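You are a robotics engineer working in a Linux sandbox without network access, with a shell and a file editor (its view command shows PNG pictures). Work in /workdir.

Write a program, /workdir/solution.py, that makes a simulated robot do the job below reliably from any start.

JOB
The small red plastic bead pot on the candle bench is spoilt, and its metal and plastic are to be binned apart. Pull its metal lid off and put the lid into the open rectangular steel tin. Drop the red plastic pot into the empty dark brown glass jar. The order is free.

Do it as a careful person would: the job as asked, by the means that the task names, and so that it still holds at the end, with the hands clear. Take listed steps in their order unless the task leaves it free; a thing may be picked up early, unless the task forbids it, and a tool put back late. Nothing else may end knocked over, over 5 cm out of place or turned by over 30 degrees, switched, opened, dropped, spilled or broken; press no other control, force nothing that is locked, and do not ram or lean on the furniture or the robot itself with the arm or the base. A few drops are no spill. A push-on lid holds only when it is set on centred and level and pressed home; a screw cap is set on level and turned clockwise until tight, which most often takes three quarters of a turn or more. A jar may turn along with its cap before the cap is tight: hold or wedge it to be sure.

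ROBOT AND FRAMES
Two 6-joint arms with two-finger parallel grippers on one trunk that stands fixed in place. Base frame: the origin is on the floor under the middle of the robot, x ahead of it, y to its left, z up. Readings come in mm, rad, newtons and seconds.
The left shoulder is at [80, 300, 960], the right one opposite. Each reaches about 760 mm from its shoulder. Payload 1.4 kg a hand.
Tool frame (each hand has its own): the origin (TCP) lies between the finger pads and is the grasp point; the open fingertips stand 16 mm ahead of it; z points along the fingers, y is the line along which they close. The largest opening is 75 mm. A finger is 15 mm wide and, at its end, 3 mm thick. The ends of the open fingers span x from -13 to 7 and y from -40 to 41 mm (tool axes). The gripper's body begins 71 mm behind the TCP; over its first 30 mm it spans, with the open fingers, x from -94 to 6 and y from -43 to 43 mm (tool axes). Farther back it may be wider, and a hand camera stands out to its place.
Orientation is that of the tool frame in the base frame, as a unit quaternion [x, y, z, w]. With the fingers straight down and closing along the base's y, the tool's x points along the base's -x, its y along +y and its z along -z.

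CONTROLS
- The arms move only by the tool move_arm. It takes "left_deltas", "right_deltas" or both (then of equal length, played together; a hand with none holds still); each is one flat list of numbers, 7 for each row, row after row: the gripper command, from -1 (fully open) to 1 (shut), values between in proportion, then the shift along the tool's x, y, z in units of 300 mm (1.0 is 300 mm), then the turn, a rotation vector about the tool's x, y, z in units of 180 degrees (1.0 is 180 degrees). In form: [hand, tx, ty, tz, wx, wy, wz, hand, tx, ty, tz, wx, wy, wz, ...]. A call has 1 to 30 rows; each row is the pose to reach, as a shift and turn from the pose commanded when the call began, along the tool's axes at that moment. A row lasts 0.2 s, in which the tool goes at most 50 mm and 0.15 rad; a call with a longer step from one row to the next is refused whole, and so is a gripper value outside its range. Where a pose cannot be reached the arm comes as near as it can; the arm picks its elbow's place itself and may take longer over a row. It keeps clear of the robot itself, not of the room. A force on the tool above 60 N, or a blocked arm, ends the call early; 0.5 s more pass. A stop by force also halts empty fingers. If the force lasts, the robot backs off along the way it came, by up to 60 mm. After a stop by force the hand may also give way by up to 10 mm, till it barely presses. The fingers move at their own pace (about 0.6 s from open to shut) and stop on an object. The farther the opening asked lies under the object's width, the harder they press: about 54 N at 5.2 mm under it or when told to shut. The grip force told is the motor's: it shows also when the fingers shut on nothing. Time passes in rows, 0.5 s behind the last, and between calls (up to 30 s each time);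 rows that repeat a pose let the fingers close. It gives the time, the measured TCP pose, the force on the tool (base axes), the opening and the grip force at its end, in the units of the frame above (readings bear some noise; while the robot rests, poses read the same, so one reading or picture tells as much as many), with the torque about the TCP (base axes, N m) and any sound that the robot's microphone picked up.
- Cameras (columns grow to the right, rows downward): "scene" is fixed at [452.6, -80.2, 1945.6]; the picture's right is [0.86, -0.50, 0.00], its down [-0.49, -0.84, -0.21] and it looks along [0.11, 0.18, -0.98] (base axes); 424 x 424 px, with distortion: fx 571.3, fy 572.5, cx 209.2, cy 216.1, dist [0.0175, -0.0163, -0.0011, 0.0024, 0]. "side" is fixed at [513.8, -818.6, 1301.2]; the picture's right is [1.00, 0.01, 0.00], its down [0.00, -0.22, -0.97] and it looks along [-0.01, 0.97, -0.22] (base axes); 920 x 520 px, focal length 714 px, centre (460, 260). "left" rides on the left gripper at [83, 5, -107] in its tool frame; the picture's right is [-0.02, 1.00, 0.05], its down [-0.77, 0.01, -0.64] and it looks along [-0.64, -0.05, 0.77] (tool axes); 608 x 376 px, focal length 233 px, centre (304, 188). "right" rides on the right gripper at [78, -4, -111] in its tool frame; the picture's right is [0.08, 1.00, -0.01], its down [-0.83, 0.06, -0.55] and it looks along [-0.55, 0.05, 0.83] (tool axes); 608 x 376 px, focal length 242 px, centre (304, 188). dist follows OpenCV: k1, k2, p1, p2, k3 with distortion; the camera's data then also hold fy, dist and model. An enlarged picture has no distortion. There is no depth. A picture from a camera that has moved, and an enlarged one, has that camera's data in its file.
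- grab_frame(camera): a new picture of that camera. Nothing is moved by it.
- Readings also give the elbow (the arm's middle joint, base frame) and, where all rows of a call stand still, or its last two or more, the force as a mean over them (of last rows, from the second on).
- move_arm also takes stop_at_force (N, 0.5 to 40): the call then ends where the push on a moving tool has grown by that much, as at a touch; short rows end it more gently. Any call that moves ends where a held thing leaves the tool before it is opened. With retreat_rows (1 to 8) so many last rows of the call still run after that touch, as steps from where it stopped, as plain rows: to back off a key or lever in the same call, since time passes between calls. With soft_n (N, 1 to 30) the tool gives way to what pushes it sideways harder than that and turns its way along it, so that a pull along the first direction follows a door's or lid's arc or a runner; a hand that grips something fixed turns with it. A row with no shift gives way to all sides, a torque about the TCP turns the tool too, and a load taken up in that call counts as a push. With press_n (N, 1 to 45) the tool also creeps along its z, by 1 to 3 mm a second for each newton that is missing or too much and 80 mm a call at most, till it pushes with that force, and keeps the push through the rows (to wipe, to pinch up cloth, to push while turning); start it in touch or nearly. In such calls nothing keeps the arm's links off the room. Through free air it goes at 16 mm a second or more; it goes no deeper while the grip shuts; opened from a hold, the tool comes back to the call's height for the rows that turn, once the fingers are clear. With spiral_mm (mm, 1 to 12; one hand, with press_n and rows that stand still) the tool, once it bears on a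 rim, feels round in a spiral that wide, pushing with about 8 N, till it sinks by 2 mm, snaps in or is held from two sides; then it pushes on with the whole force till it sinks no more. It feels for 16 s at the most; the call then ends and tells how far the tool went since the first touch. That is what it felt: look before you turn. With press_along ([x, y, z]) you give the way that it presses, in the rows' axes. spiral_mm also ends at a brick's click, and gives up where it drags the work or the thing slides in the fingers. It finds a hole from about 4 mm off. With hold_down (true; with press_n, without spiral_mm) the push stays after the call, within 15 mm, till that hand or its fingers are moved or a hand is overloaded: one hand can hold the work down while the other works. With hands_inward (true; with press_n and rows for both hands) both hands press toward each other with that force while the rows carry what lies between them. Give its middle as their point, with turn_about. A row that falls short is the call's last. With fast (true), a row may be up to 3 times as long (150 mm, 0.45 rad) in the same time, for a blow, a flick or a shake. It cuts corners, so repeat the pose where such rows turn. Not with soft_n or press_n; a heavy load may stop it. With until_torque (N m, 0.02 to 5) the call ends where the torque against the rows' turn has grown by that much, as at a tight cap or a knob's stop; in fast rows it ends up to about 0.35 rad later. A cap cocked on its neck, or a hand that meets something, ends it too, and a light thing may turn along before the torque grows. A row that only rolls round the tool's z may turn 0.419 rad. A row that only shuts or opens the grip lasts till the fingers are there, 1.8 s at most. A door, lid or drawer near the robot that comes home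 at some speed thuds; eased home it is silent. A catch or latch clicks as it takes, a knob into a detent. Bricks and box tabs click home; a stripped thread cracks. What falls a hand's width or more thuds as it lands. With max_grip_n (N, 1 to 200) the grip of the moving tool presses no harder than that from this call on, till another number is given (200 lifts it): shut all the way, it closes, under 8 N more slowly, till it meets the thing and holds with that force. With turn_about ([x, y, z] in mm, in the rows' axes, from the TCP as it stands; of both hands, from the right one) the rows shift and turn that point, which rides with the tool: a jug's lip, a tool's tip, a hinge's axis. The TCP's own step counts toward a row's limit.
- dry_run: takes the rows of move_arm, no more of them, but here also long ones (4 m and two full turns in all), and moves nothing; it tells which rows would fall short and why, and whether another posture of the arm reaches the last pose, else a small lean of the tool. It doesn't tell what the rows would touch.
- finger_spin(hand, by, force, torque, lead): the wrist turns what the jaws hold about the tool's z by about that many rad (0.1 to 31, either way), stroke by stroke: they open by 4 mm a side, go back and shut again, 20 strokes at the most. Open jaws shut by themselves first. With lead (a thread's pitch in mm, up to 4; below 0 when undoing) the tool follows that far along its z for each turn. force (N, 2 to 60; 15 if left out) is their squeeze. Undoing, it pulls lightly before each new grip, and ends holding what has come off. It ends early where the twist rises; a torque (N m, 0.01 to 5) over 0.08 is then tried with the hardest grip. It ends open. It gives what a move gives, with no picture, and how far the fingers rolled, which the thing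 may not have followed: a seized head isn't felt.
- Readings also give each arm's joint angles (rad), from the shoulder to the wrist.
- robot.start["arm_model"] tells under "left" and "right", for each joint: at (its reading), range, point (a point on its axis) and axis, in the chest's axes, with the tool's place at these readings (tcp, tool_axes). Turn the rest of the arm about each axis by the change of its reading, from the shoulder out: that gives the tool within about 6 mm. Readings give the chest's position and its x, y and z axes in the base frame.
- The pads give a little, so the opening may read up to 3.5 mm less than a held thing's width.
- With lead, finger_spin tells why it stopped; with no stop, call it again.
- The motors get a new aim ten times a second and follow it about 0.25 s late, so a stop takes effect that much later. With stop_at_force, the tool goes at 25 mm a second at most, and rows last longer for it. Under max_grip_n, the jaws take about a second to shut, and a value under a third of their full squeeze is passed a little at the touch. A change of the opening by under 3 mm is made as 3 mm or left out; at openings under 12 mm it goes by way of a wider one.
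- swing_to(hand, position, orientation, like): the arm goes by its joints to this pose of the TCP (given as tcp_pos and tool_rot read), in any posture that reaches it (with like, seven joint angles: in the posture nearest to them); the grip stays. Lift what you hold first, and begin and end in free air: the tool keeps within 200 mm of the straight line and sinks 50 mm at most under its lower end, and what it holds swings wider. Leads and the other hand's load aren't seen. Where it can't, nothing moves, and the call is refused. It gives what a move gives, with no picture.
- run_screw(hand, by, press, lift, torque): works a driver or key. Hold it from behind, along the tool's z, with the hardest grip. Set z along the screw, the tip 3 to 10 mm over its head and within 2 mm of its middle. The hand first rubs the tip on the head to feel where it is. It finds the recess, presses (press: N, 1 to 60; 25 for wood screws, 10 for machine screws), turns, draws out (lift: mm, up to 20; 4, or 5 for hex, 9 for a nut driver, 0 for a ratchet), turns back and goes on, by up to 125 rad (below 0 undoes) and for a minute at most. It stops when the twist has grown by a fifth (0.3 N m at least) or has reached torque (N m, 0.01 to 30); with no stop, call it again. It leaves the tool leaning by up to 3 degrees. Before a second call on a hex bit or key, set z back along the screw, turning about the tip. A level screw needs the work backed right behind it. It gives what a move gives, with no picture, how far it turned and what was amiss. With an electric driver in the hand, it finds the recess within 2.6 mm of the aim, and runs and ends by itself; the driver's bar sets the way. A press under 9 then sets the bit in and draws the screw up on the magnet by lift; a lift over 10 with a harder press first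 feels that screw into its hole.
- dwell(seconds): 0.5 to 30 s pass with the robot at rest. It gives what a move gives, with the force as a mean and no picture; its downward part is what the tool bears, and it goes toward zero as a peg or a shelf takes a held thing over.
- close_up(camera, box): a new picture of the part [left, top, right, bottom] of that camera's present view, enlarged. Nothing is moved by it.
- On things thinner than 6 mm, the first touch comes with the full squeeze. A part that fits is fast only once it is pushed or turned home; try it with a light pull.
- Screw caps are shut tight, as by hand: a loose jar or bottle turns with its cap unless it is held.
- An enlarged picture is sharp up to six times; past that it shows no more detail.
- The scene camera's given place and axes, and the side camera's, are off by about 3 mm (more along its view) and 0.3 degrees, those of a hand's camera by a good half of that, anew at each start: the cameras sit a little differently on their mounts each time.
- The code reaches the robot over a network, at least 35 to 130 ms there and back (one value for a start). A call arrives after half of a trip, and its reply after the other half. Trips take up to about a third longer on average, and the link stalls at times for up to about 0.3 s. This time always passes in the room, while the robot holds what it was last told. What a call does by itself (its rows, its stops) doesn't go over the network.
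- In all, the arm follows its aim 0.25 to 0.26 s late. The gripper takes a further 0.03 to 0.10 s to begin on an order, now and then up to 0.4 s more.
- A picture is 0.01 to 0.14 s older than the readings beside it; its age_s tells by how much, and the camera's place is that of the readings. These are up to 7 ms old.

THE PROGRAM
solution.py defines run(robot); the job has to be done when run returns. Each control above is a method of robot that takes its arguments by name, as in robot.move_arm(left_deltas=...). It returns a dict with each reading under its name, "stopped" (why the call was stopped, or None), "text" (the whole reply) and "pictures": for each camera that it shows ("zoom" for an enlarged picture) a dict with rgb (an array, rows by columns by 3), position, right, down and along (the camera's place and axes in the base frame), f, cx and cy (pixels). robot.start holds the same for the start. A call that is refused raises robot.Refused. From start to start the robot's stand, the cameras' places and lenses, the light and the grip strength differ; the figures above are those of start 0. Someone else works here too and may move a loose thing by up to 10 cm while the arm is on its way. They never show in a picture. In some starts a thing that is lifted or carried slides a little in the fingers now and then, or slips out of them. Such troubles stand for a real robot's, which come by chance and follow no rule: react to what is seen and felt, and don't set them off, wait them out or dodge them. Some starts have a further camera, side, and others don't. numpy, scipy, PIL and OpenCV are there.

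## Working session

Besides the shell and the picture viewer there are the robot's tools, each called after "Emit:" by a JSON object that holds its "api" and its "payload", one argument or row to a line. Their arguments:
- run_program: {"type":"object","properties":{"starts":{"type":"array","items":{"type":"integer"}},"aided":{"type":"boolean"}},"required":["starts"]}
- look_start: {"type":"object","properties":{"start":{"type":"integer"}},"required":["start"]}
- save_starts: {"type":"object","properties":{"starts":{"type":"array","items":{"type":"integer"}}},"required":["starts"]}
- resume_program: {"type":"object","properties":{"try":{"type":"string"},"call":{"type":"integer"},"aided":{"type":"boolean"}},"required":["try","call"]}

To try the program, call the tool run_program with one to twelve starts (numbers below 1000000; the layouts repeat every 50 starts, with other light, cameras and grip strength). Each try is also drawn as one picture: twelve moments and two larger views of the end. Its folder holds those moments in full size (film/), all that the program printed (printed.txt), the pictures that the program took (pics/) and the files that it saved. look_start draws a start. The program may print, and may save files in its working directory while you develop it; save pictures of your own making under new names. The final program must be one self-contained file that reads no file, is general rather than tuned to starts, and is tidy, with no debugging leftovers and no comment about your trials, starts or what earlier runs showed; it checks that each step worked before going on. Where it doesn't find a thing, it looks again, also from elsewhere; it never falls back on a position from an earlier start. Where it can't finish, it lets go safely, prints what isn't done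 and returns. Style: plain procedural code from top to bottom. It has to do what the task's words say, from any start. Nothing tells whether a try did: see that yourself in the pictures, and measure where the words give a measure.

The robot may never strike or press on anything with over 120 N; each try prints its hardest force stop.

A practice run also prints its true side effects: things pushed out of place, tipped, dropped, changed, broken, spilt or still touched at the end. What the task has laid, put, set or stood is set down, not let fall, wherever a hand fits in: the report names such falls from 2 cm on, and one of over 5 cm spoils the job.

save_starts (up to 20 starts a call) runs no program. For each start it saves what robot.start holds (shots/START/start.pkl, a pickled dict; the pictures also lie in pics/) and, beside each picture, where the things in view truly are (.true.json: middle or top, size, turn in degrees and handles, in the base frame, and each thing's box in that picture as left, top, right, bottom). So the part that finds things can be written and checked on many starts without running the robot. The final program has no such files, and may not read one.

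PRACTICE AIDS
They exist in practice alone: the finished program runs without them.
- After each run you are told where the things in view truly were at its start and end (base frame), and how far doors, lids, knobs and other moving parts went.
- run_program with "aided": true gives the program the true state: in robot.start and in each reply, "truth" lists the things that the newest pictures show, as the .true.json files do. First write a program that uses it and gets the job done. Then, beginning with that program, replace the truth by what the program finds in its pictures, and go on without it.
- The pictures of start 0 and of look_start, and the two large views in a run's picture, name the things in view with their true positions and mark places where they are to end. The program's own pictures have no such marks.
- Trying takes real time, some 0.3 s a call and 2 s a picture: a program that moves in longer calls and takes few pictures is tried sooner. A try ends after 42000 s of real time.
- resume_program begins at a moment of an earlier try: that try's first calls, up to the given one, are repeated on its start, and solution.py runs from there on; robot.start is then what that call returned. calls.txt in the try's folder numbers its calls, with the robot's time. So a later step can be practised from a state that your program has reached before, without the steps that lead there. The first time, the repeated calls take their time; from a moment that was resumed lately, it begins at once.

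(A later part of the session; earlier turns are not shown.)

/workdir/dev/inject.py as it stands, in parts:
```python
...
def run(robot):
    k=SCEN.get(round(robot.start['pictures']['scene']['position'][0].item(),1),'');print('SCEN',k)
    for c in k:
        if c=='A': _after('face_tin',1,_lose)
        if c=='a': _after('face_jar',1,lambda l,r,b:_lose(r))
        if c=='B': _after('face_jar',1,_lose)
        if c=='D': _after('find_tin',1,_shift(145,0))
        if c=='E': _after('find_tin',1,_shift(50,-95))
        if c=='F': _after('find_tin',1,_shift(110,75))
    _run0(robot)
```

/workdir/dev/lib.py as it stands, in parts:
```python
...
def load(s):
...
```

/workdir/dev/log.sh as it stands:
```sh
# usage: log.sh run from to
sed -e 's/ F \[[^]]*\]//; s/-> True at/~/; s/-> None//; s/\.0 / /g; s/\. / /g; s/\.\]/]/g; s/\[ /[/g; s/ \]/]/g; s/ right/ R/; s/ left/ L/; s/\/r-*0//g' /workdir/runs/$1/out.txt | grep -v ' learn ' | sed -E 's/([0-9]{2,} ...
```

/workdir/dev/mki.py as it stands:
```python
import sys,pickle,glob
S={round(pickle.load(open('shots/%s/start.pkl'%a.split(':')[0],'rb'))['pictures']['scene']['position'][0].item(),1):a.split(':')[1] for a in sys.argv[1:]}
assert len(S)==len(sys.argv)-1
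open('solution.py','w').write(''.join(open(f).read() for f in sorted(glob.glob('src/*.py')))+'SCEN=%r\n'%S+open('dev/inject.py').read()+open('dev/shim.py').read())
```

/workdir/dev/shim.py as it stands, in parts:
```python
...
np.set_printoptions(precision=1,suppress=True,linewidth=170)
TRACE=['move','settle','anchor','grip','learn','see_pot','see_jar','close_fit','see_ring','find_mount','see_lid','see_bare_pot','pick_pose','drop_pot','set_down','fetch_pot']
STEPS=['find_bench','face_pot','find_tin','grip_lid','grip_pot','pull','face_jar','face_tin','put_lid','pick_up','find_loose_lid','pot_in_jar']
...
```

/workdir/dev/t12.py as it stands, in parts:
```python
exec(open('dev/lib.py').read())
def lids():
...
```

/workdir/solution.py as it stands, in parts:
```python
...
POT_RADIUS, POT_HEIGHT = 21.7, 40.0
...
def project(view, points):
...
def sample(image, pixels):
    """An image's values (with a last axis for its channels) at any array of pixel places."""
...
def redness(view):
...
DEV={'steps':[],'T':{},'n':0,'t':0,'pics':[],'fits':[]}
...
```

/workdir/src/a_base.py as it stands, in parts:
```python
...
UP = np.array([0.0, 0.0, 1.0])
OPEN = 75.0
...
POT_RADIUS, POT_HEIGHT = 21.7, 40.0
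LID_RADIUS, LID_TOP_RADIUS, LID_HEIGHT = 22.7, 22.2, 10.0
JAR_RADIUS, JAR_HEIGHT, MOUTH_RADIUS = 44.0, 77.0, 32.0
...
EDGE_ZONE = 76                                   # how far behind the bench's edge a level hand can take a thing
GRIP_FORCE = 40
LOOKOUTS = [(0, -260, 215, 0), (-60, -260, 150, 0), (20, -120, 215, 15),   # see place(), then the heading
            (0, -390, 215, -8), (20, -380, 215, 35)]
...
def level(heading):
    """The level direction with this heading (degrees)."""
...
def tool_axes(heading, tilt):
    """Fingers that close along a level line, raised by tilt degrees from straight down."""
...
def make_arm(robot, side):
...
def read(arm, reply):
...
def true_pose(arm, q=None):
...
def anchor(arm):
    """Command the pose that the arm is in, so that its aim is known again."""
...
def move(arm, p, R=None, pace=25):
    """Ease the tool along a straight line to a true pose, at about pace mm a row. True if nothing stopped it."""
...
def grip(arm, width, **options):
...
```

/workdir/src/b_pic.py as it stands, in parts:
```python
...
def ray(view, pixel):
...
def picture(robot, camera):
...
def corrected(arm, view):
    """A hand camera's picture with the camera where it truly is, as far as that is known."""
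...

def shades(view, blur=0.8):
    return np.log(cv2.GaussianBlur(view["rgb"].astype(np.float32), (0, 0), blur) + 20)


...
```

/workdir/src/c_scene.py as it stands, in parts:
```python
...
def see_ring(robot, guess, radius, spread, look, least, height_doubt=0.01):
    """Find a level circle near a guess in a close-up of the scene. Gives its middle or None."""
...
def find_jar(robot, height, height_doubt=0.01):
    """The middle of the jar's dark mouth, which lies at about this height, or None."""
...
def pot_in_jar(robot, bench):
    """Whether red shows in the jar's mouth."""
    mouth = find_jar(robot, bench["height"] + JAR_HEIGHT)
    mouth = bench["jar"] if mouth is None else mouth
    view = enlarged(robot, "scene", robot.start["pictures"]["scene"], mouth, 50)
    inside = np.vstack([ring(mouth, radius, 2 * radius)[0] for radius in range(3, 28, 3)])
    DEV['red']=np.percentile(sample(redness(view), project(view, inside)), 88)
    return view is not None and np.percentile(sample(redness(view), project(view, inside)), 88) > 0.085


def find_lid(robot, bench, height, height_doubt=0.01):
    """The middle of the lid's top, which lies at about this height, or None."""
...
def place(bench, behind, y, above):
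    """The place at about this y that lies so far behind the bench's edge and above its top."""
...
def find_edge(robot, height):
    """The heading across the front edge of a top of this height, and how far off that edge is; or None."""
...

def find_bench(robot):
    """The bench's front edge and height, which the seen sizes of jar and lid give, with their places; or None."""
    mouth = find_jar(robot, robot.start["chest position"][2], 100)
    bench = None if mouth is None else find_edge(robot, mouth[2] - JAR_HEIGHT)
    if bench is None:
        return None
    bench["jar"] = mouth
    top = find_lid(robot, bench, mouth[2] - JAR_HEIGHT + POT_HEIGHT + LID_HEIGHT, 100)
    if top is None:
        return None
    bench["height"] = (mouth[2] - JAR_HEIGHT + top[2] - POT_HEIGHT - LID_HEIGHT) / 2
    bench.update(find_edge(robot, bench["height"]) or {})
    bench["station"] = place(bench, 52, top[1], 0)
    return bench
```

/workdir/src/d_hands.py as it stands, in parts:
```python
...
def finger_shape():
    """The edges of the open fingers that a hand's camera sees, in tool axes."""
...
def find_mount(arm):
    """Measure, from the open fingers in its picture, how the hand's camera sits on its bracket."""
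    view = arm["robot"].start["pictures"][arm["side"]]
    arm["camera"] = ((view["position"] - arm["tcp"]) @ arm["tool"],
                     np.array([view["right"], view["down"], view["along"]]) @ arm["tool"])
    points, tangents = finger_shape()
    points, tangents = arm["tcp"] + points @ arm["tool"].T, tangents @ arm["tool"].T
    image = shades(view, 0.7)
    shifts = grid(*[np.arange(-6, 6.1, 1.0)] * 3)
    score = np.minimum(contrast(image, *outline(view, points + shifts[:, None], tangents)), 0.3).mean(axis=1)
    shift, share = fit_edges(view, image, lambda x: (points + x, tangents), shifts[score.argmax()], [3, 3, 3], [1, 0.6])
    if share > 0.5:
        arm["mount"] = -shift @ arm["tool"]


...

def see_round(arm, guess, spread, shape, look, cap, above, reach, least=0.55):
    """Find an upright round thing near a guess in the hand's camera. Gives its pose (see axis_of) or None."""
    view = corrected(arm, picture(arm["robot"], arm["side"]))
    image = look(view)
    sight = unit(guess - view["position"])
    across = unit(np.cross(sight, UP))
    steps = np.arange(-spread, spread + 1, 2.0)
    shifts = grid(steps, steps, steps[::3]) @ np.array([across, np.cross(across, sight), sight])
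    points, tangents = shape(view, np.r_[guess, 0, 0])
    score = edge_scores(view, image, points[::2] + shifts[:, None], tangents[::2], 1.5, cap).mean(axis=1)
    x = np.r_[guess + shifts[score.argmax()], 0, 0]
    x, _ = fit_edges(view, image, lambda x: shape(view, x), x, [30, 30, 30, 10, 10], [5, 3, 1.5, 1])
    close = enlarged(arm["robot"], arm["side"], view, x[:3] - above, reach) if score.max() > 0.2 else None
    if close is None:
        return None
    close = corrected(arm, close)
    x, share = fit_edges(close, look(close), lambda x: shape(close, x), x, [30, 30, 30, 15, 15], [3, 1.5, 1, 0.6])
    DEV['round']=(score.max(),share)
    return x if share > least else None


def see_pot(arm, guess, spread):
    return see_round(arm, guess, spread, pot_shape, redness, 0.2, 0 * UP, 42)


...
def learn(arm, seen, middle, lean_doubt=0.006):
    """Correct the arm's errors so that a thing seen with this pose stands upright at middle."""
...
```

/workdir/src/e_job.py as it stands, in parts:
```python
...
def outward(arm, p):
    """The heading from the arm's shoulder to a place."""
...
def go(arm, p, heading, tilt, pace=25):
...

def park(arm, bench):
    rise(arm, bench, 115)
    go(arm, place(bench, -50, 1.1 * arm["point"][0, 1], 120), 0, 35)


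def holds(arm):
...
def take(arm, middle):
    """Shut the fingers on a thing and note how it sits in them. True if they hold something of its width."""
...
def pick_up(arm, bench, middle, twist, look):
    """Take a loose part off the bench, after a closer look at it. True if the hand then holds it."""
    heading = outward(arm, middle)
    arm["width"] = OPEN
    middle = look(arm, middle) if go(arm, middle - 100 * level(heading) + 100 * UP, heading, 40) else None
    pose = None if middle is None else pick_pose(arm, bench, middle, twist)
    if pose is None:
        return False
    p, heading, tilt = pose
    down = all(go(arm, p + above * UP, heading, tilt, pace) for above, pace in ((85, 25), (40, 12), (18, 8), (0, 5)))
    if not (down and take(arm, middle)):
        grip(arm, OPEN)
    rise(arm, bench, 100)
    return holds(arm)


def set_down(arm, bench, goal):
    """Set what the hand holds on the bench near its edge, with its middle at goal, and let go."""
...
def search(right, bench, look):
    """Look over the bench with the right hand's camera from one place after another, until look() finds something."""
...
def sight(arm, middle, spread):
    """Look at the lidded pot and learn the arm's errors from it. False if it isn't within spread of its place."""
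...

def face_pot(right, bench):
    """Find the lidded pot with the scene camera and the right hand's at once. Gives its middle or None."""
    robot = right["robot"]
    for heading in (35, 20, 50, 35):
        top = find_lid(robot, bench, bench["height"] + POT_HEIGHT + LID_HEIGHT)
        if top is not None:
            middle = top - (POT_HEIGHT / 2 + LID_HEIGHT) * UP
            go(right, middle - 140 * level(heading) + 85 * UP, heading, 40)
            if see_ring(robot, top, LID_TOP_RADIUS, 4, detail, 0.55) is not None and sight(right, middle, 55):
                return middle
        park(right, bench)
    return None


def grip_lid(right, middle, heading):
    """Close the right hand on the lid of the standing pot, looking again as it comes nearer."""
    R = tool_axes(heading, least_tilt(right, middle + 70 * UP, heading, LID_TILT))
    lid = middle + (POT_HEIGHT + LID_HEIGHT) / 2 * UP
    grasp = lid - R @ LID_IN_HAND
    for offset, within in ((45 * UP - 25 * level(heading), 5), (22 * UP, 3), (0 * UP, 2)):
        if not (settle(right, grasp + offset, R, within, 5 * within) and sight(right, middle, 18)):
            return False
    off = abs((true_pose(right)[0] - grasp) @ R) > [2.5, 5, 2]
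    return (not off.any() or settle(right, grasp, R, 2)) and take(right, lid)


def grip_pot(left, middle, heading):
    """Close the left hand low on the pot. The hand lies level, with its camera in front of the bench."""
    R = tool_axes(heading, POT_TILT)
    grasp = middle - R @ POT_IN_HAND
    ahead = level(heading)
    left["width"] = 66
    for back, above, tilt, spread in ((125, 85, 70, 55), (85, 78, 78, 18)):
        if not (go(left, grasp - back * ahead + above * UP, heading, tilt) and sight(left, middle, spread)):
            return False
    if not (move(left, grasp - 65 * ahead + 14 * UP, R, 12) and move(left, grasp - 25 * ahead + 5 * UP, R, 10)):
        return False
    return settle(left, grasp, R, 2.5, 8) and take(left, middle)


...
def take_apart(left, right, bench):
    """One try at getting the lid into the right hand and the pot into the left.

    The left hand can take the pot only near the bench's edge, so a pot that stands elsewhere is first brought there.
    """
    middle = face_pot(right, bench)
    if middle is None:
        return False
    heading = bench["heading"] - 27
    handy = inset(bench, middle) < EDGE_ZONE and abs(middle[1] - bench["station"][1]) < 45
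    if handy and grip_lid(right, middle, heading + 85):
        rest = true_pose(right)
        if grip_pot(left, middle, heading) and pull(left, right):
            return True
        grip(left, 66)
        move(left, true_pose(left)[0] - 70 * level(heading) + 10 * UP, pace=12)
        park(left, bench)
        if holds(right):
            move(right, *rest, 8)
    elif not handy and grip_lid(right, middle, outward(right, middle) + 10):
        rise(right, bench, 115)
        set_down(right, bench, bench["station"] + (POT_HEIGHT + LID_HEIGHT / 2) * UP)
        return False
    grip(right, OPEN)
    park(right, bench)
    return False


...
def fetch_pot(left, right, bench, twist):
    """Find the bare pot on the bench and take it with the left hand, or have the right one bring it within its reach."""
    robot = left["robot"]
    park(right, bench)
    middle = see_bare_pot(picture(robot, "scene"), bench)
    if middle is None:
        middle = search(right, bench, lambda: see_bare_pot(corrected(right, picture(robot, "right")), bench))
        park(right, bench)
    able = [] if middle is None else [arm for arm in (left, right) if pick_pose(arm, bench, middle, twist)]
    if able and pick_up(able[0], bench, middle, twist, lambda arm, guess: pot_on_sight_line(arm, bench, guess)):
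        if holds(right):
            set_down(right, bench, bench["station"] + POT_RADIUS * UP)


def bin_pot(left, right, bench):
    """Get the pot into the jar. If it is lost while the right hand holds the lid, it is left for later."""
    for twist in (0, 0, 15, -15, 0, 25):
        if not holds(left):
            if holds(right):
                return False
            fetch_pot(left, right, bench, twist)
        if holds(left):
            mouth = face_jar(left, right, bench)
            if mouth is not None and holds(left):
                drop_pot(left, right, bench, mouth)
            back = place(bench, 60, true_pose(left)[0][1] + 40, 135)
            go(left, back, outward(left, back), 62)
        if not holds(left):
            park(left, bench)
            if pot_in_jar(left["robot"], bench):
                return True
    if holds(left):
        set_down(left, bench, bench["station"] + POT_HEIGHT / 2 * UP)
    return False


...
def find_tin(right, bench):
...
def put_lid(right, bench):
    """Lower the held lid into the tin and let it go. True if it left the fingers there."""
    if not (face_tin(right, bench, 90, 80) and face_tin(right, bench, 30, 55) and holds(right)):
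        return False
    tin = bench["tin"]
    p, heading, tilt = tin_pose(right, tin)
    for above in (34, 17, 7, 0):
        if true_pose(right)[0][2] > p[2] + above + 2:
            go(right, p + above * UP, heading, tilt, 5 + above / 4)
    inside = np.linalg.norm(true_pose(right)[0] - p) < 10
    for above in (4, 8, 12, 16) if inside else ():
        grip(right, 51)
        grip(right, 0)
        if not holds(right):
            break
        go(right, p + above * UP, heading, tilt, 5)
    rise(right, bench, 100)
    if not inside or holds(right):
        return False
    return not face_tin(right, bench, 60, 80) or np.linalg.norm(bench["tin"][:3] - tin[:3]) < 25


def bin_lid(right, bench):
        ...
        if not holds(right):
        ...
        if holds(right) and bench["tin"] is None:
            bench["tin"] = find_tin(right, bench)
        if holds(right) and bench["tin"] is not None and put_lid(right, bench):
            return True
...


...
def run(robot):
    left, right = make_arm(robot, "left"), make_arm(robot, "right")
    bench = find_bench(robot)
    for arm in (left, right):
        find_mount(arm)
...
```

```bash
cd /workdir && python - <<'E'
s=open('src/d_hands.py').read()
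s=s.replace('''    points, tangents = finger_shape()
''','''    lowest = ray(view, (view["cx"], 0)) @ arm["tool"]
    arm["blind"] = np.degrees(np.arctan2(-lowest[0], lowest[2]))    # how far above the fingers' line its view begins
    points, tangents = finger_shape()
''')
s=s.replace("def see_round(arm, guess, spread, shape, look, cap, above, reach, least=0.55):","def see_round(arm, guess, spread, shape, look, cap, above, reach, least):")
s=s.replace("pot_shape, redness, 0.2, 0 * UP, 42)","pot_shape, redness, 0.2, 0 * UP, 42, 0.45)")
s=s.replace('corrected(arm, picture(arm["robot"], arm["side"]))','hand_view(arm)').replace('see_bare_pot','see_red_patch')
open('src/d_hands.py','w').write(s)

s=open('src/b_pic.py').read()
s=s.replace('''def shades(''','''def hand_view(arm):
    return corrected(arm, picture(arm["robot"], arm["side"]))


def shades(''')
open('src/b_pic.py','w').write(s)

s=open('src/c_scene.py').read()
a=s.index('def find_bench')
s=s[:a]+'''def find_bench(robot, lid_needed):
    """The bench's front edge, its height, which the seen sizes of jar and lid give, and the jar's place; or None."""
    mouth = find_jar(robot, robot.start["chest position"][2], 100)
    bench = None if mouth is None else find_edge(robot, mouth[2] - JAR_HEIGHT)
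    if bench is None:
        return None
    bench["jar"], bench["height"] = mouth, mouth[2] - JAR_HEIGHT
    top = find_lid(robot, bench, bench["height"] + POT_HEIGHT + LID_HEIGHT, 100)
    if top is None:
        return None if lid_needed else bench
    bench["height"] = (bench["height"] + top[2] - POT_HEIGHT - LID_HEIGHT) / 2
    bench.update(find_edge(robot, bench["height"]) or {})
    return bench


'''
open('src/c_scene.py','w').write(s)

s=open('src/e_job.py').read()
s=s.replace('corrected(arm, picture(arm["robot"], arm["side"]))','hand_view(arm)').replace('corrected(right, picture(robot, "right"))','hand_view(right)').replace('see_bare_pot','see_red_patch')
s=s.replace('''    for back, above, tilt, spread in ((125, 85, 70, 55), (85, 78, 78, 18)):
        if not (go(left, grasp - back * ahead + above * UP, heading, tilt) and sight(left, middle, spread)):
''','''    for back, above, tilt, spread in ((262, 38, 70 - left["blind"], 55), (218, 13, 75 - left["blind"], 18)):
        p = middle - back * ahead + above * UP - tool_axes(heading, tilt) @ (left["camera"][0] * [1, 0, 1])
        if not (go(left, p, heading, tilt) and sight(left, middle, spread)):
''')
a=s.index('def face_pot');b=s.index('def grip_lid')
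s=s[:a]+'''def face_pot(right, bench):
    """Find the lidded pot with the scene camera and the right hand's at once, or else with the hand's alone.

    Gives its middle or None.
    """
    robot = right["robot"]
    for heading in (35, 20, 50):
        top = find_lid(robot, bench, bench["height"] + POT_HEIGHT + LID_HEIGHT)
        if top is not None:
            middle = top - (POT_HEIGHT / 2 + LID_HEIGHT) * UP
            go(right, middle - 140 * level(heading) + 85 * UP, heading, 40)
            if see_ring(robot, top, LID_TOP_RADIUS, 4, detail, 0.55) is not None and sight(right, middle, 55):
                return middle
        park(right, bench)
    guess = search(right, bench, lambda: see_red_patch(hand_view(right), bench))
    if guess is None:
        return None
    heading = outward(right, guess) + 10
    go(right, guess - 140 * level(heading) + 85 * UP, heading, 40)
    seen = see_pot(right, guess, 55)
    if seen is None:
        return None
    middle = np.r_[seen[:2], bench["height"] + POT_HEIGHT / 2]
    learn(right, seen, middle)
    return middle


'''+s[b:]
s=s.replace('''abs(middle[1] - bench["station"][1]) < 45''','''abs(middle[1] - bench["station"][1]) < 35''')
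a=s.index('    bench = find_bench(robot)\n');b=s.index('    bench["tin"] = find_tin(right, bench)\n    for _')
s=s[:a]+'''    bench = find_bench(robot, True)
    for arm in (left, right):
        find_mount(arm)
        move(arm, true_pose(arm)[0] + [-10, 0, 105])
        anchor(arm)
    for outwards, lid_needed in ((0, True), (70, True), (70, False)):
        if bench is None:
            move(left, true_pose(left)[0] + [-outwards / 2, outwards, 0])
            move(right, true_pose(right)[0] + [-outwards / 2, -outwards, 0])
            bench = find_bench(robot, lid_needed)
    middle = None if bench is None else face_pot(right, bench)
    if middle is None:
        print("Not done: the %s was not found, so nothing is binned." % ("jar" if bench is None else "pot"))
        return

    bench["station"] = place(bench, 52, np.clip(middle[1], *SHARED_REACH), 0)
'''+s[b:]
open('src/e_job.py','w').write(s)

s=open('src/a_base.py').read()
s=s.replace('''GRIP_FORCE = 40
''','''SHARED_REACH = (-240, -30)                       # the stretch of that edge, along y, where both grips can be made
GRIP_FORCE = 40
''')
open('src/a_base.py','w').write(s)
s=open('dev/shim.py').read().replace('see_bare_pot','see_red_patch');open('dev/shim.py','w').write(s)
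s=open('dev/inject.py').read()
s=s.replace("        if c=='D'","        if c=='N': globals()['find_lid']=lambda *a:None\n        if c=='D'");open('dev/inject.py','w').write(s)

exec(open('dev/lib.py').read())
o=[]
for s in range(60):
    S,T=load(s)
    class Rb: start=S
    r=[]
    for side in('left','right'):
        a=make_arm(Rb,side);v=S['pictures'][side]
        d=ray(v,(v['cx'],0))@a['tool'];r+=[np.degrees(np.arctan2(-d[0],d[2]))]
    o.append(r)
o=np.array(o)
for k in (0,1):
    i=np.argsort(o[:,k]);print([(int(j),o[j].round().tolist()) for j in (*i[:2],*i[-3:])])
E
```

```text
[(41, [-7.0, 3.0]), (56, [-6.0, -7.0]), (25, [5.0, -2.0]), (39, [5.0, -0.0]), (45, [7.0, 0.0])]
[(17, [2.0, -8.0]), (56, [-6.0, -7.0]), (21, [2.0, 5.0]), (15, [-3.0, 6.0]), (5, [-4.0, 7.0])]
```

```bash
cd /workdir && python - <<'E'
s=open('src/e_job.py').read()
s=s.replace('''    """Find the bare pot on the bench and take it with the left hand, or have the right one bring it within its reach."""
''','''    """Take the bare pot off the bench with the left hand, or have the right one bring it within its reach.

    False if it is nowhere to be seen or out of both hands' reach.
    """
''')
s=s.replace('''            set_down(right, bench, bench["station"] + POT_RADIUS * UP)
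''','''            set_down(right, bench, bench["station"] + POT_RADIUS * UP)
    return bool(able)
''')
s=s.replace('''        if not holds(left):
            if holds(right):
                return False
            fetch_pot(left, right, bench, twist)
''','''        if not holds(left) and (holds(right) or not fetch_pot(left, right, bench, twist)):
            break
''')
s=s.replace('''        set_down(left, bench, bench["station"] + POT_HEIGHT / 2 * UP)
    return False
''','''        set_down(left, bench, bench["station"] + POT_HEIGHT / 2 * UP)
    return pot_in_jar(left["robot"], bench)
''')
open('src/e_job.py','w').write(s)
s=open('src/c_scene.py').read()
s=s.replace('''    DEV['red']=np.percentile(sample(redness(view), project(view, inside)), 88)
''','')
open('src/c_scene.py','w').write(s)
E
python dev/mki.py 45: 56:B 15:Na 41:N 17:D 25:NA && python -m pyflakes solution.py; grep ^SCEN solution.py
```

```text
SCEN={244.2: '', 221.7: 'B', 254.8: 'Na', 660.6: 'N', 220.6: 'D', 284.8: 'NA'}
python3.13: No module named pyflakes
```

Emit:
{"api": "run_program", "payload": {
  "starts": [45,56,15,41,17,25],
  "aided": true
}}

```text
start 45: the program ran to its end; ended at 99 s after 98 calls; force stops 0; side effects: none; picture: runs/020_start45/film.png
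truly, at the start (base frame, mm): pot of beads middle [523.0, -157.0, 916.0], turned -19.0 degrees; empty candle jar middle [708.0, -10.0, 934.0], turned 0.0 degrees; bead pot lid middle [523.0, -157.0, 941.0], turned -19.0 degrees; wax mould middle [667.0, -298.0, 921.0], turned 10.0 degrees; grimy ring middle [629.0, -459.0, 898.0], turned 39.0 degrees; wax block middle [576.0, 68.0, 918.0], turned -123.0 degrees; wicks drawer middle [665.0, 401.0, 680.0], slid to 0.0 (shut 0.0, open 400.0); wax blocks drawer middle [639.0, -135.0, 680.0], slid to 0.0 (shut 0.0, open 400.0); wax melter tap middle [737.0, 365.0, 1079.0], turned to 0.0 degrees (shut 0.0, open 90.0); ultrasonic cleaner start key middle [749.0, -549.0, 928.0], slid to -0.0 (shut 0.0, open 2.0)
truly, at the end (base frame, mm): pot of beads middle [706.0, -3.0, 924.0], turned 69.0 degrees; empty candle jar middle [710.0, -11.0, 934.0], turned 0.0 degrees; wax mould middle [667.0, -298.0, 921.0], turned 10.0 degrees; bead pot lid middle [664.0, -298.0, 905.0], turned -62.0 degrees; grimy ring middle [629.0, -459.0, 898.0], turned 39.0 degrees; wax melter tap middle [737.0, 365.0, 1079.0], turned to 0.0 degrees (shut 0.0, open 90.0); wax block middle [576.0, 68.0, 918.0], turned -123.0 degrees; wax melter temperature dial middle [785.0, 331.0, 986.0], turned to 0.0 degrees (shut 0.0, open 180.0); wicks drawer middle [665.0, 401.0, 680.0], slid to 0.0 (shut 0.0, open 400.0); ultrasonic cleaner start key middle [749.0, -549.0, 928.0], slid to -0.0 (shut 0.0, open 2.0); wax melter middle [828.0, 389.0, 1031.0], turned -93.0 degrees
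truly, parts that move: wicks drawer slides from 0 (shut) to 400 (open) mm: 0 at the start, 0 to 0 on the way, 0 at the end; wax blocks drawer slides from 0 (shut) to 400 (open) mm: 0 at the start, 0 to 0 on the way, 0 at the end; wax melter tap turns from 0 (shut) to 90 (open) degrees: 0 at the start, 0 to 0 on the way, 0 at the end; ultrasonic cleaner start key slides from 0 (shut) to 2 (open) mm: -0 at the start, -0 to -0 on the way, -0 at the end; wax melter temperature dial turns from 0 (shut) to 180 (open) degrees: 0 at the start, 0 to 0 on the way, 0 at the end
Done: the lid is in the tin and the pot is in the jar.

start 56: the program ran to its end; ended at 151 s after 145 calls; force stops 0; side effects: none; picture: runs/020_start56/film.png
truly, at the start (base frame, mm): pot of beads middle [543.0, -86.0, 924.0], turned -13.0 degrees; empty candle jar middle [727.0, 72.0, 942.0], turned -1.0 degrees; wax block middle [621.0, 180.0, 927.0], turned -85.0 degrees; grimy ring middle [655.0, -329.0, 906.0], turned -60.0 degrees; bead pot lid middle [543.0, -86.0, 949.0], turned -13.0 degrees; wax mould middle [667.0, -197.0, 929.0], turned -9.0 degrees; wicks drawer middle [664.0, 487.0, 688.0], slid to 0.0 (shut 0.0, open 400.0); wax blocks drawer middle [656.0, -49.0, 688.0], slid to 0.0 (shut 0.0, open 400.0); ultrasonic cleaner start key middle [781.0, -459.0, 936.0], slid to -0.0 (shut 0.0, open 2.0); wax melter temperature dial middle [787.0, 421.0, 994.0], turned to 0.0 degrees (shut 0.0, open 180.0); wax melter tap middle [737.0, 453.0, 1087.0], turned to 0.0 degrees (shut 0.0, open 90.0); scent oils drawer middle [648.0, -586.0, 688.0], slid to 0.0 (shut 0.0, open 400.0)
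truly, at the end (base frame, mm): pot of beads middle [735.0, 79.0, 931.0], turned -127.0 degrees; empty candle jar middle [730.0, 72.0, 942.0], turned 1.0 degrees; grimy ring middle [655.0, -329.0, 906.0], turned -60.0 degrees; wax block middle [643.0, 175.0, 927.0], turned -78.0 degrees; bead pot lid middle [655.0, -198.0, 913.0], turned -78.0 degrees; wax mould middle [666.0, -198.0, 929.0], turned -8.0 degrees; wax melter tap middle [737.0, 453.0, 1087.0], turned to 0.0 degrees (shut 0.0, open 90.0); wax melter temperature dial middle [787.0, 421.0, 994.0], turned to 0.0 degrees (shut 0.0, open 180.0); ultrasonic cleaner start key middle [781.0, -459.0, 936.0], slid to -0.0 (shut 0.0, open 2.0); wicks drawer middle [664.0, 487.0, 688.0], slid to 0.0 (shut 0.0, open 400.0)
truly, parts that move: wicks drawer slides from 0 (shut) to 400 (open) mm: 0 at the start, 0 to 0 on the way, 0 at the end; wax blocks drawer slides from 0 (shut) to 400 (open) mm: 0 at the start, 0 to 0 on the way, 0 at the end; ultrasonic cleaner start key slides from 0 (shut) to 2 (open) mm: -0 at the start, -0 to -0 on the way, -0 at the end; wax melter temperature dial turns from 0 (shut) to 180 (open) degrees: 0 at the start, 0 to 0 on the way, 0 at the end; wax melter tap turns from 0 (shut) to 90 (open) degrees: 0 at the start, 0 to 0 on the way, 0 at the end; scent oils drawer slides from 0 (shut) to 400 (open) mm: 0 at the start, 0 to 0 on the way, 0 at the end
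pot_in_jar! pot_in_jar! pick_up! pot_in_jar! pick_up Done: the lid is in the tin and the pot is in the jar.

start 15: the program ran to its end; ended at 150 s after 141 calls; force stops 0; side effects: none; picture: runs/020_start15/film.png
truly, at the start (base frame, mm): pot of beads middle [548.0, -122.0, 920.0], turned 21.0 degrees; empty candle jar middle [721.0, 65.0, 938.0], turned -13.0 degrees; wax block middle [575.0, 147.0, 922.0], turned -26.0 degrees; bead pot lid middle [548.0, -122.0, 945.0], turned 21.0 degrees; grimy ring middle [665.0, -351.0, 902.0], turned 50.0 degrees; wax mould middle [707.0, -252.0, 925.0], turned -3.0 degrees; wicks drawer middle [621.0, 471.0, 684.0], slid to 0.0 (shut 0.0, open 400.0); wax melter temperature dial middle [750.0, 419.0, 990.0], turned to 0.0 degrees (shut 0.0, open 180.0); wax melter tap middle [697.0, 445.0, 1083.0], turned to 0.0 degrees (shut 0.0, open 90.0); wax blocks drawer middle [675.0, -63.0, 684.0], slid to 0.0 (shut 0.0, open 400.0)
truly, at the end (base frame, mm): pot of beads middle [723.0, 66.0, 926.0], turned 7.0 degrees; empty candle jar middle [719.0, 67.0, 938.0], turned -13.0 degrees; grimy ring middle [665.0, -351.0, 902.0], turned 50.0 degrees; bead pot lid middle [684.0, -248.0, 909.0], turned -17.0 degrees; wax mould middle [707.0, -251.0, 925.0], turned -3.0 degrees; wax block middle [575.0, 147.0, 922.0], turned -26.0 degrees; wax melter tap middle [697.0, 445.0, 1083.0], turned to 0.0 degrees (shut 0.0, open 90.0); wax melter temperature dial middle [750.0, 419.0, 990.0], turned to 0.0 degrees (shut 0.0, open 180.0); ultrasonic cleaner start key middle [846.0, -456.0, 932.0], slid to -0.0 (shut 0.0, open 2.0); wicks drawer middle [621.0, 471.0, 684.0], slid to 0.0 (shut 0.0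, open 400.0)
truly, parts that move: wicks drawer slides from 0 (shut) to 400 (open) mm: 0 at the start, 0 to 0 on the way, 0 at the end; wax melter temperature dial turns from 0 (shut) to 180 (open) degrees: 0 at the start, 0 to 0 on the way, 0 at the end; wax melter tap turns from 0 (shut) to 90 (open) degrees: 0 at the start, 0 to 0 on the way, 0 at the end; wax blocks drawer slides from 0 (shut) to 400 (open) mm: 0 at the start, 0 to 0 on the way, 0 at the end; ultrasonic cleaner start key slides from 0 (shut) to 2 (open) mm: -0 at the start, -0 to -0 on the way, -0 at the end; scent oils drawer slides from 0 (shut) to 400 (open) mm: 0 at the start, 0 to 0 on the way, 0 at the end
find_bench! find_bench! find_bench! pick_up Done: the lid is in the tin and the pot is in the jar.

start 41: the program ran to its end; ended at 118 s after 113 calls; force stops 0; side effects: none; picture: runs/020_start41/film.png
truly, at the start (base frame, mm): pot of beads middle [544.0, -108.0, 916.0], turned 24.0 degrees; empty candle jar middle [708.0, 75.0, 935.0], turned -1.0 degrees; wax block middle [567.0, 168.0, 920.0], turned -116.0 degrees; bead pot lid middle [544.0, -108.0, 941.0], turned 24.0 degrees; grimy ring middle [644.0, -414.0, 899.0], turned 10.0 degrees; wax mould middle [712.0, -194.0, 921.0], turned 12.0 degrees; wicks drawer middle [617.0, 486.0, 680.0], slid to 0.0 (shut 0.0, open 400.0); wax melter temperature dial middle [745.0, 430.0, 986.0], turned to 0.0 degrees (shut 0.0, open 180.0); wax melter tap middle [693.0, 458.0, 1080.0], turned to 0.0 degrees (shut 0.0, open 90.0); wax blocks drawer middle [655.0, -49.0, 680.0], slid to 0.0 (shut 0.0, open 400.0)
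truly, at the end (base frame, mm): pot of beads middle [710.0, 68.0, 922.0], turned 106.0 degrees; empty candle jar middle [709.0, 75.0, 935.0], turned -3.0 degrees; grimy ring middle [644.0, -414.0, 899.0], turned 10.0 degrees; wax block middle [567.0, 168.0, 920.0], turned -116.0 degrees; bead pot lid middle [701.0, -198.0, 905.0], turned -26.0 degrees; wax mould middle [712.0, -196.0, 921.0], turned 12.0 degrees; wax melter tap middle [693.0, 458.0, 1080.0], turned to 0.0 degrees (shut 0.0, open 90.0); wax melter temperature dial middle [745.0, 430.0, 986.0], turned to 0.0 degrees (shut 0.0, open 180.0); ultrasonic cleaner start key middle [813.0, -447.0, 928.0], slid to -0.0 (shut 0.0, open 2.0)
truly, parts that move: wicks drawer slides from 0 (shut) to 400 (open) mm: 0 at the start, 0 to 0 on the way, 0 at the end; wax melter temperature dial turns from 0 (shut) to 180 (open) degrees: 0 at the start, 0 to 0 on the way, 0 at the end; wax melter tap turns from 0 (shut) to 90 (open) degrees: 0 at the start, 0 to 0 on the way, 0 at the end; wax blocks drawer slides from 0 (shut) to 400 (open) mm: 0 at the start, 0 to 0 on the way, 0 at the end; ultrasonic cleaner start key slides from 0 (shut) to 2 (open) mm: -0 at the start, -0 to -0 on the way, -0 at the end
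find_bench! find_bench! find_bench! Done: the lid is in the tin and the pot is in the jar.

start 17: the program ran to its end; ended at 142 s after 178 calls; force stops 0; side effects: none; picture: runs/020_start17/film.png
truly, at the start (base frame, mm): pot of beads middle [554.0, -137.0, 920.0], turned 14.0 degrees; empty candle jar middle [721.0, 53.0, 939.0], turned -13.0 degrees; bead pot lid middle [554.0, -137.0, 946.0], turned 14.0 degrees; grimy ring middle [659.0, -356.0, 903.0], turned 47.0 degrees; wax block middle [614.0, 117.0, 924.0], turned -134.0 degrees; wax mould middle [710.0, -255.0, 925.0], turned 16.0 degrees; wicks drawer middle [632.0, 449.0, 685.0], slid to 0.0 (shut 0.0, open 400.0); wax melter tap middle [709.0, 423.0, 1084.0], turned to 0.0 degrees (shut 0.0, open 90.0); wax melter temperature dial middle [761.0, 396.0, 990.0], turned to 0.0 degrees (shut 0.0, open 180.0); wax blocks drawer middle [683.0, -85.0, 685.0], slid to 0.0 (shut 0.0, open 400.0)
truly, at the end (base frame, mm): pot of beads middle [711.0, 66.0, 926.0], turned 41.0 degrees; empty candle jar middle [713.0, 60.0, 939.0], turned -12.0 degrees; grimy ring middle [659.0, -356.0, 903.0], turned 47.0 degrees; bead pot lid middle [699.0, -259.0, 909.0], turned -52.0 degrees; wax mould middle [710.0, -255.0, 925.0], turned 16.0 degrees; wax block middle [614.0, 117.0, 924.0], turned -134.0 degrees; wax melter tap middle [709.0, 423.0, 1084.0], turned to 0.0 degrees (shut 0.0, open 90.0); wax melter temperature dial middle [761.0, 396.0, 990.0], turned to 0.0 degrees (shut 0.0, open 180.0); ultrasonic cleaner start key middle [851.0, -479.0, 932.0], slid to -0.0 (shut 0.0, open 2.0); wicks drawer middle [632.0, 449.0, 685.0], slid to 0.0 (shut 0.0, open 400.0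); wax melter middle [795.0, 460.0, 1035.0], turned -85.0 degrees
truly, parts that move: wicks drawer slides from 0 (shut) to 400 (open) mm: 0 at the start, 0 to 0 on the way, 0 at the end; wax melter tap turns from 0 (shut) to 90 (open) degrees: 0 at the start, 0 to 0 on the way, 0 at the end; wax melter temperature dial turns from 0 (shut) to 180 (open) degrees: 0 at the start, 0 to 0 on the way, 0 at the end; wax blocks drawer slides from 0 (shut) to 400 (open) mm: 0 at the start, 0 to 0 on the way, 0 at the end; ultrasonic cleaner start key slides from 0 (shut) to 2 (open) mm: -0 at the start, -0 to -0 on the way, -0 at the end; scent oils drawer slides from 0 (shut) to 400 (open) mm: 0 at the start, 0 to 0 on the way, 0 at the end
find_bench! Done: the lid is in the tin and the pot is in the jar.

start 25: the program ran to its end; ended at 148 s after 141 calls; force stops 0; side effects: none; picture: runs/020_start25/film.png
truly, at the start (base frame, mm): pot of beads middle [508.0, -66.0, 911.0], turned 2.0 degrees; empty candle jar middle [706.0, 96.0, 929.0], turned 3.0 degrees; wax block middle [553.0, 183.0, 913.0], turned -31.0 degrees; bead pot lid middle [508.0, -66.0, 936.0], turned 2.0 degrees; wax mould middle [662.0, -220.0, 916.0], turned -4.0 degrees; wicks drawer middle [632.0, 507.0, 675.0], slid to 0.0 (shut 0.0, open 400.0); wax melter temperature dial middle [757.0, 444.0, 981.0], turned to 0.0 degrees (shut 0.0, open 180.0); wax melter tap middle [706.0, 475.0, 1074.0], turned to 0.0 degrees (shut 0.0, open 90.0); wax blocks drawer middle [640.0, -30.0, 675.0], slid to 0.0 (shut 0.0, open 400.0); scent oils drawer middle [649.0, -566.0, 675.0], slid to 0.0 (shut 0.0, open 400.0)
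truly, at the end (base frame, mm): pot of beads middle [684.0, 106.0, 917.0], turned 10.0 degrees; empty candle jar middle [694.0, 100.0, 929.0], turned 2.0 degrees; grimy ring middle [553.0, -352.0, 894.0], turned -24.0 degrees; wax block middle [553.0, 183.0, 913.0], turned -31.0 degrees; bead pot lid middle [647.0, -218.0, 900.0], turned -72.0 degrees; wax mould middle [662.0, -220.0, 916.0], turned -4.0 degrees; wax melter tap middle [706.0, 475.0, 1074.0], turned to 0.0 degrees (shut 0.0, open 90.0); wax melter temperature dial middle [757.0, 444.0, 981.0], turned to 0.0 degrees (shut 0.0, open 180.0); ultrasonic cleaner start key middle [777.0, -436.0, 923.0], slid to -0.0 (shut 0.0, open 2.0); wicks drawer middle [632.0, 507.0, 675.0], slid to 0.0 (shut 0.0, open 400.0); tarnished bangle middle [590.0, -719.0, 896.0], turned 1.0 degrees
truly, parts that move: wicks drawer slides from 0 (shut) to 400 (open) mm: 0 at the start, 0 to 0 on the way, 0 at the end; wax melter temperature dial turns from 0 (shut) to 180 (open) degrees: 0 at the start, 0 to 0 on the way, 0 at the end; wax melter tap turns from 0 (shut) to 90 (open) degrees: 0 at the start, 0 to 0 on the way, 0 at the end; wax blocks drawer slides from 0 (shut) to 400 (open) mm: 0 at the start, 0 to 0 on the way, 0 at the end; scent oils drawer slides from 0 (shut) to 400 (open) mm: 0 at the start, 0 to 0 on the way, 0 at the end; ultrasonic cleaner start key slides from 0 (shut) to 2 (open) mm: -0 at the start, -0 to -0 on the way, -0 at the end
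find_bench! find_bench! find_bench! put_lid! pick_up Done: the lid is in the tin and the pot is in the jar.
```

```bash
cd /workdir && sh dev/log.sh 020_start56 92 128 | grep -v -E "see_ring|close_fit" | cut -c1-130; for s in 17 25 45 41 15 56; do grep -E "^   miss" runs/020_start$s/out.txt | tr -s ' ' | tr '\n' ';'; echo; done
```

```text
92 t94 see_red_patch {} {} -> [591 114 918] 
92 t94 pick_pose L {} [591 114 918] 0 -> ([586 116 926], -19.28, 35) 
92 t94 pick_pose R {} [591 114 918] 0  
93 t96 move L [496 147 1018] h-19/t40 25 ~ [-0 0.7 -0.7] h-19/t40 open 75.0
94 t96 see_red_patch {} {} -> [582 115 918] 
94 t96 pick_pose L {} [588 113 915] 0 -> ([583 115 923], -19.45, 35) 
95 t98 move L [583 115 1008] h-19/t35 25 ~ [-1.7 -0.5 -1.8] h-19/t35 open 75.0
96 t100 move L [583 115 963] h-19/t35 12 ~ [0.1 0.7 2.4] h-19/t35 open 75.0
97 t101 move L [583 115 941] h-19/t35 8 ~ [5.4 -1.9 19] h-19/t38 open 75.0
98 t104 move L [583 115 923] h-19/t35 5 ~ [17 -5.7 35] h-20/t42/r1 open 74.9
100 t107 grip L 0  at [605 114 958] h-19/t43/r1 open 0 pot [39 -7.9 19] lid [-76 -281 135]
   pot-jar [-136   42  -18] lid-tin [-11   0 -16]
103 t108 grip L 75.00  at [602 102 959] h-21/t43/r-1 open 74 pot [41 5.1 19] lid [-75 -262 146]
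104 t110 move L [602 102 997] h-21/t43 12 ~ [1.9 3.7 -6] h-21/t42 open 74.5
104 t110 pick_up L {} [591 114 918] 0  -> False 
104 t110 fetch_pot L R {} 0 -> True 
105 t112 move L [604 106 1012] h-21/t42 12 ~ [0.1 -0.4 -5.5] h-21/t41 open 74.5
106 t115 move L [437 331 1017] h-0/t35 25 ~ [-6.3 -2.1 -8.2] h-0/t34 open 74.5
109 t115 pot_in_jar  {} -> False None
110 t116 move R [420 -328 1017] h-0/t35 25 ~ [1.1 -0.9 4.2] h-0/t36 open 0.0
111 t116 see_red_patch {} {} -> [588 113 918] 
111 t116 pick_pose L {} [588 113 918] 0 -> ([584 114 926], -19.49, 35) 
111 t116 pick_pose R {} [588 113 918] 0 -> ([585 109 926], 37.97, 53) 
112 t119 move L [494 146 1018] h-19/t40 25 ~ [-0.5 -0.8 -3.1] h-19/t39 open 74.5
113 t119 see_red_patch {} {} -> [580 114 918] 
113 t119 pick_pose L {} [586 112 915] 0 -> ([581 113 923], -19.68, 35) 
114 t121 move L [581 113 1008] h-20/t35 25 ~ [-1.5 -1.3 -0.4] h-20/t35 open 74.5
115 t122 move L [581 113 963] h-20/t35 12 ~ [-1.8 1.2 -7.4] h-20/t33 open 74.5
116 t123 move L [581 113 941] h-20/t35 8 ~ [-2 0.3 -4.3] h-20/t34 open 74.5
117 t125 move L [581 113 923] h-20/t35 5 ~ [-1.4 0.2 -0.6] h-20/t35 open 74.5
119 t127 grip L 0  at [579 114 921] h-20/t35 open 43 pot [-4.4 2.6 7.1] lid [-135 -269 112]
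120 t129 move L [579 114 997] h-20/t35 12 ~ [-0.1 -1.1 -2.5] h-20/t35 open 43.0
120 t129 pick_up L {} [588 113 918] 0  -> True 
120 t129 fetch_pot L R {} 0 -> True 
123 t132 move R [542 -260 997] h23/t35 25 ~ [-2.7 0.2 -4.2] h23/t35 open 0.0
124 t133 move L [578 113 1012] h-20/t35 12 ~ [0.1 -0.4 -0.7] h-20/t35 open 43.0
125 t135 move L [602 112 1019] h-19/t62 25 ~ [1.5 2 -3.8] h-19/t61 open 43.0
127 t135 see_jar L [725 70 974] 40 -> [725 70 974 1.1 -1.4] (1.00, 0.97)
 miss [ 0.5 -0.1 0. ] [ 3. 4. 84.];
 miss [-0.3 -1.3 0. ] [ 1. -1. 84.];
 miss [-4.1 -0.7 0. ] [ 1. -2. 100.]; miss [-0.5 -1.7 0. ] [ 5. -3. 99.];
 miss [-2.3 1.8 0. ] [-4. 1. 90.];
 miss [0.7 0.9 0. ] [-5. 5. 90.];
 miss [ 0.4 -0.3 0. ] [-4. 3. 82.];
```

```bash
cd /workdir && python - <<'E'
s=open('src/e_job.py').read()
s=s.replace('''def park(''','''def descend(arm, p, heading, tilt, stages):
    """Come down on a place by way of these heights above it. False as soon as something holds the hand up."""
    for above in stages:
        if above == stages[0] or true_pose(arm)[0][2] > p[2] + above + 2:
            if not go(arm, p + above * UP, heading, tilt, 5 + above / 4) or true_pose(arm)[0][2] > p[2] + above + 12:
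                return False
    return True


def park(''')
s=s.replace('''    down = all(go(arm, p + above * UP, heading, tilt, pace) for above, pace in ((85, 25), (40, 12), (18, 8), (0, 5)))
    if not (down and take(arm, middle)):
        grip(arm, OPEN)
''','''    arm["width"] = 68
    if descend(arm, *pose, (85, 45, 30, 15, 0)) and not take(arm, middle):
        grip(arm, 68)
''').replace('''    p, heading, tilt = pose
''','')
s=s.replace('''    for above in (34, 17, 7, 0):
        if true_pose(right)[0][2] > p[2] + above + 2:
            go(right, p + above * UP, heading, tilt, 5 + above / 4)
    inside = np.linalg.norm(true_pose(right)[0] - p) < 10
''','''    inside = descend(right, p, heading, tilt, (34, 17, 7, 0)) and np.linalg.norm(true_pose(right)[0] - p) < 10
''')
s=s.replace("for twist in (0, 0, 15, -15, 0, 25):","for twist in TWISTS:")
open('src/e_job.py','w').write(s)
s=open('src/a_base.py').read()
s=s.replace('''GRIP_FORCE = 40
''','''GRIP_FORCE = 40
TWISTS = (0, 0, 25, -25, 0, 40, -40)             # degrees by which the hand is turned at each try to pick a part up
''')
open('src/a_base.py','w').write(s)
E
sh dev/log.sh 020_start17 40 178 | grep -E "settle|pull|grip_|face_" | cut -c1-110
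```

```text
41 t24 settle R [549 -139 984] h28/t35 3 15 ~ [-0 1.9 1] h28/t35 open 75.0
44 t26 settle R [549 -139 962] h28/t35 2 10 ~ [0 0.9 0.1] h28/t35 open 75.0
48 t28 grip_lid R [553 -137 928] 28.20 -> True 
71 t45 face_pot R {} -> [659 -116 928] 
73 t48 settle R [630 -131 1006] h27/t49 5 25 ~ [0.7 -0.3 -1.7] h27/t49 open 74.8
76 t50 settle R [652 -119 983] h27/t49 3 15 ~ [-0.8 -0.5 1.8] h27/t50 open 74.8
82 t54 settle R [652 -119 961] h27/t49 2 10 ~ [-0.5 -0.4 0.1] h27/t48 open 74.8
86 t57 grip_lid R [659 -116 928] 27.02 -> True 
110 t73 face_pot R {} -> [566 -131 928] 
111 t77 settle R [553 -159 1007] h63/t39 5 25 ~ [-0.8 -1.4 1] h63/t39 open 74.8
114 t78 settle R [564 -137 984] h63/t39 3 15 ~ [1.3 1.1 2.1] h64/t39 open 74.8
117 t80 settle R [564 -137 962] h63/t39 2 10 ~ [0.5 -0 -1.4] h64/t39 open 74.8
121 t82 grip_lid R [566 -131 928] 63.50 -> True 
130 t94 settle L [558 -128 919] h-22/t87 2.50 8 ~ [0.3 0.5 1.9] h-21/t87 open 66.0
132 t96 grip_pot L [566 -131 928] -21.50 -> True 
135 t99 pull L R -> True 
145 t108 face_jar L R {} -> [719 52 985] 
151 t113 settle L [709 56 1030] h-21/t68 2.50 20 ~ [0.4 -0.1 -2.1] h-20/t68 open 43.0
164 t122 face_tin R {} 90 80 -> True 
167 t125 face_tin R {} 30 55 -> True 
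177 t138 face_tin R {} 60 80 -> True 
```

```bash
cd /workdir && for f in runs/01[3-9]*/out.txt runs/020*/out.txt; do awk '/ grip_pot .*True/{a=$1} /heard: pop/{p=$2} / pull /{printf "%d/%d ", 2*(p-a), 2*($1-a-1)}' $f; done; echo; sed -n '49,53p' runs/016_start14/calls.txt | cut -c1-200; grep -h "hardest" runs/020*/printed.txt | head -2
```

```text
4/4 8/8 2/6 2/8 8/8 6/6 2/6 8/10 6/8 8/8 8/8 4/6 4/6 2/6 8/10 4/6 4/6 2/4 4/6 4/8 8/8 2/6 6/6 8/8 4/6 2/8 6/6 8/8 8/8 4/6 8/8 6/8 2/6 6/6 8/8 8/8 6/8 6/6 6/6 8/8 6/8 6/8 10/10 6/8 6/6 4/8 8/8 4/8 4/4 8/8 4/6 8/8 8/8 
49 45.5 s move_arm
50 46.6 s move_arm
51 47.6 s move_arm
52 48.6 s move_arm
53 50.0 s move_arm
```

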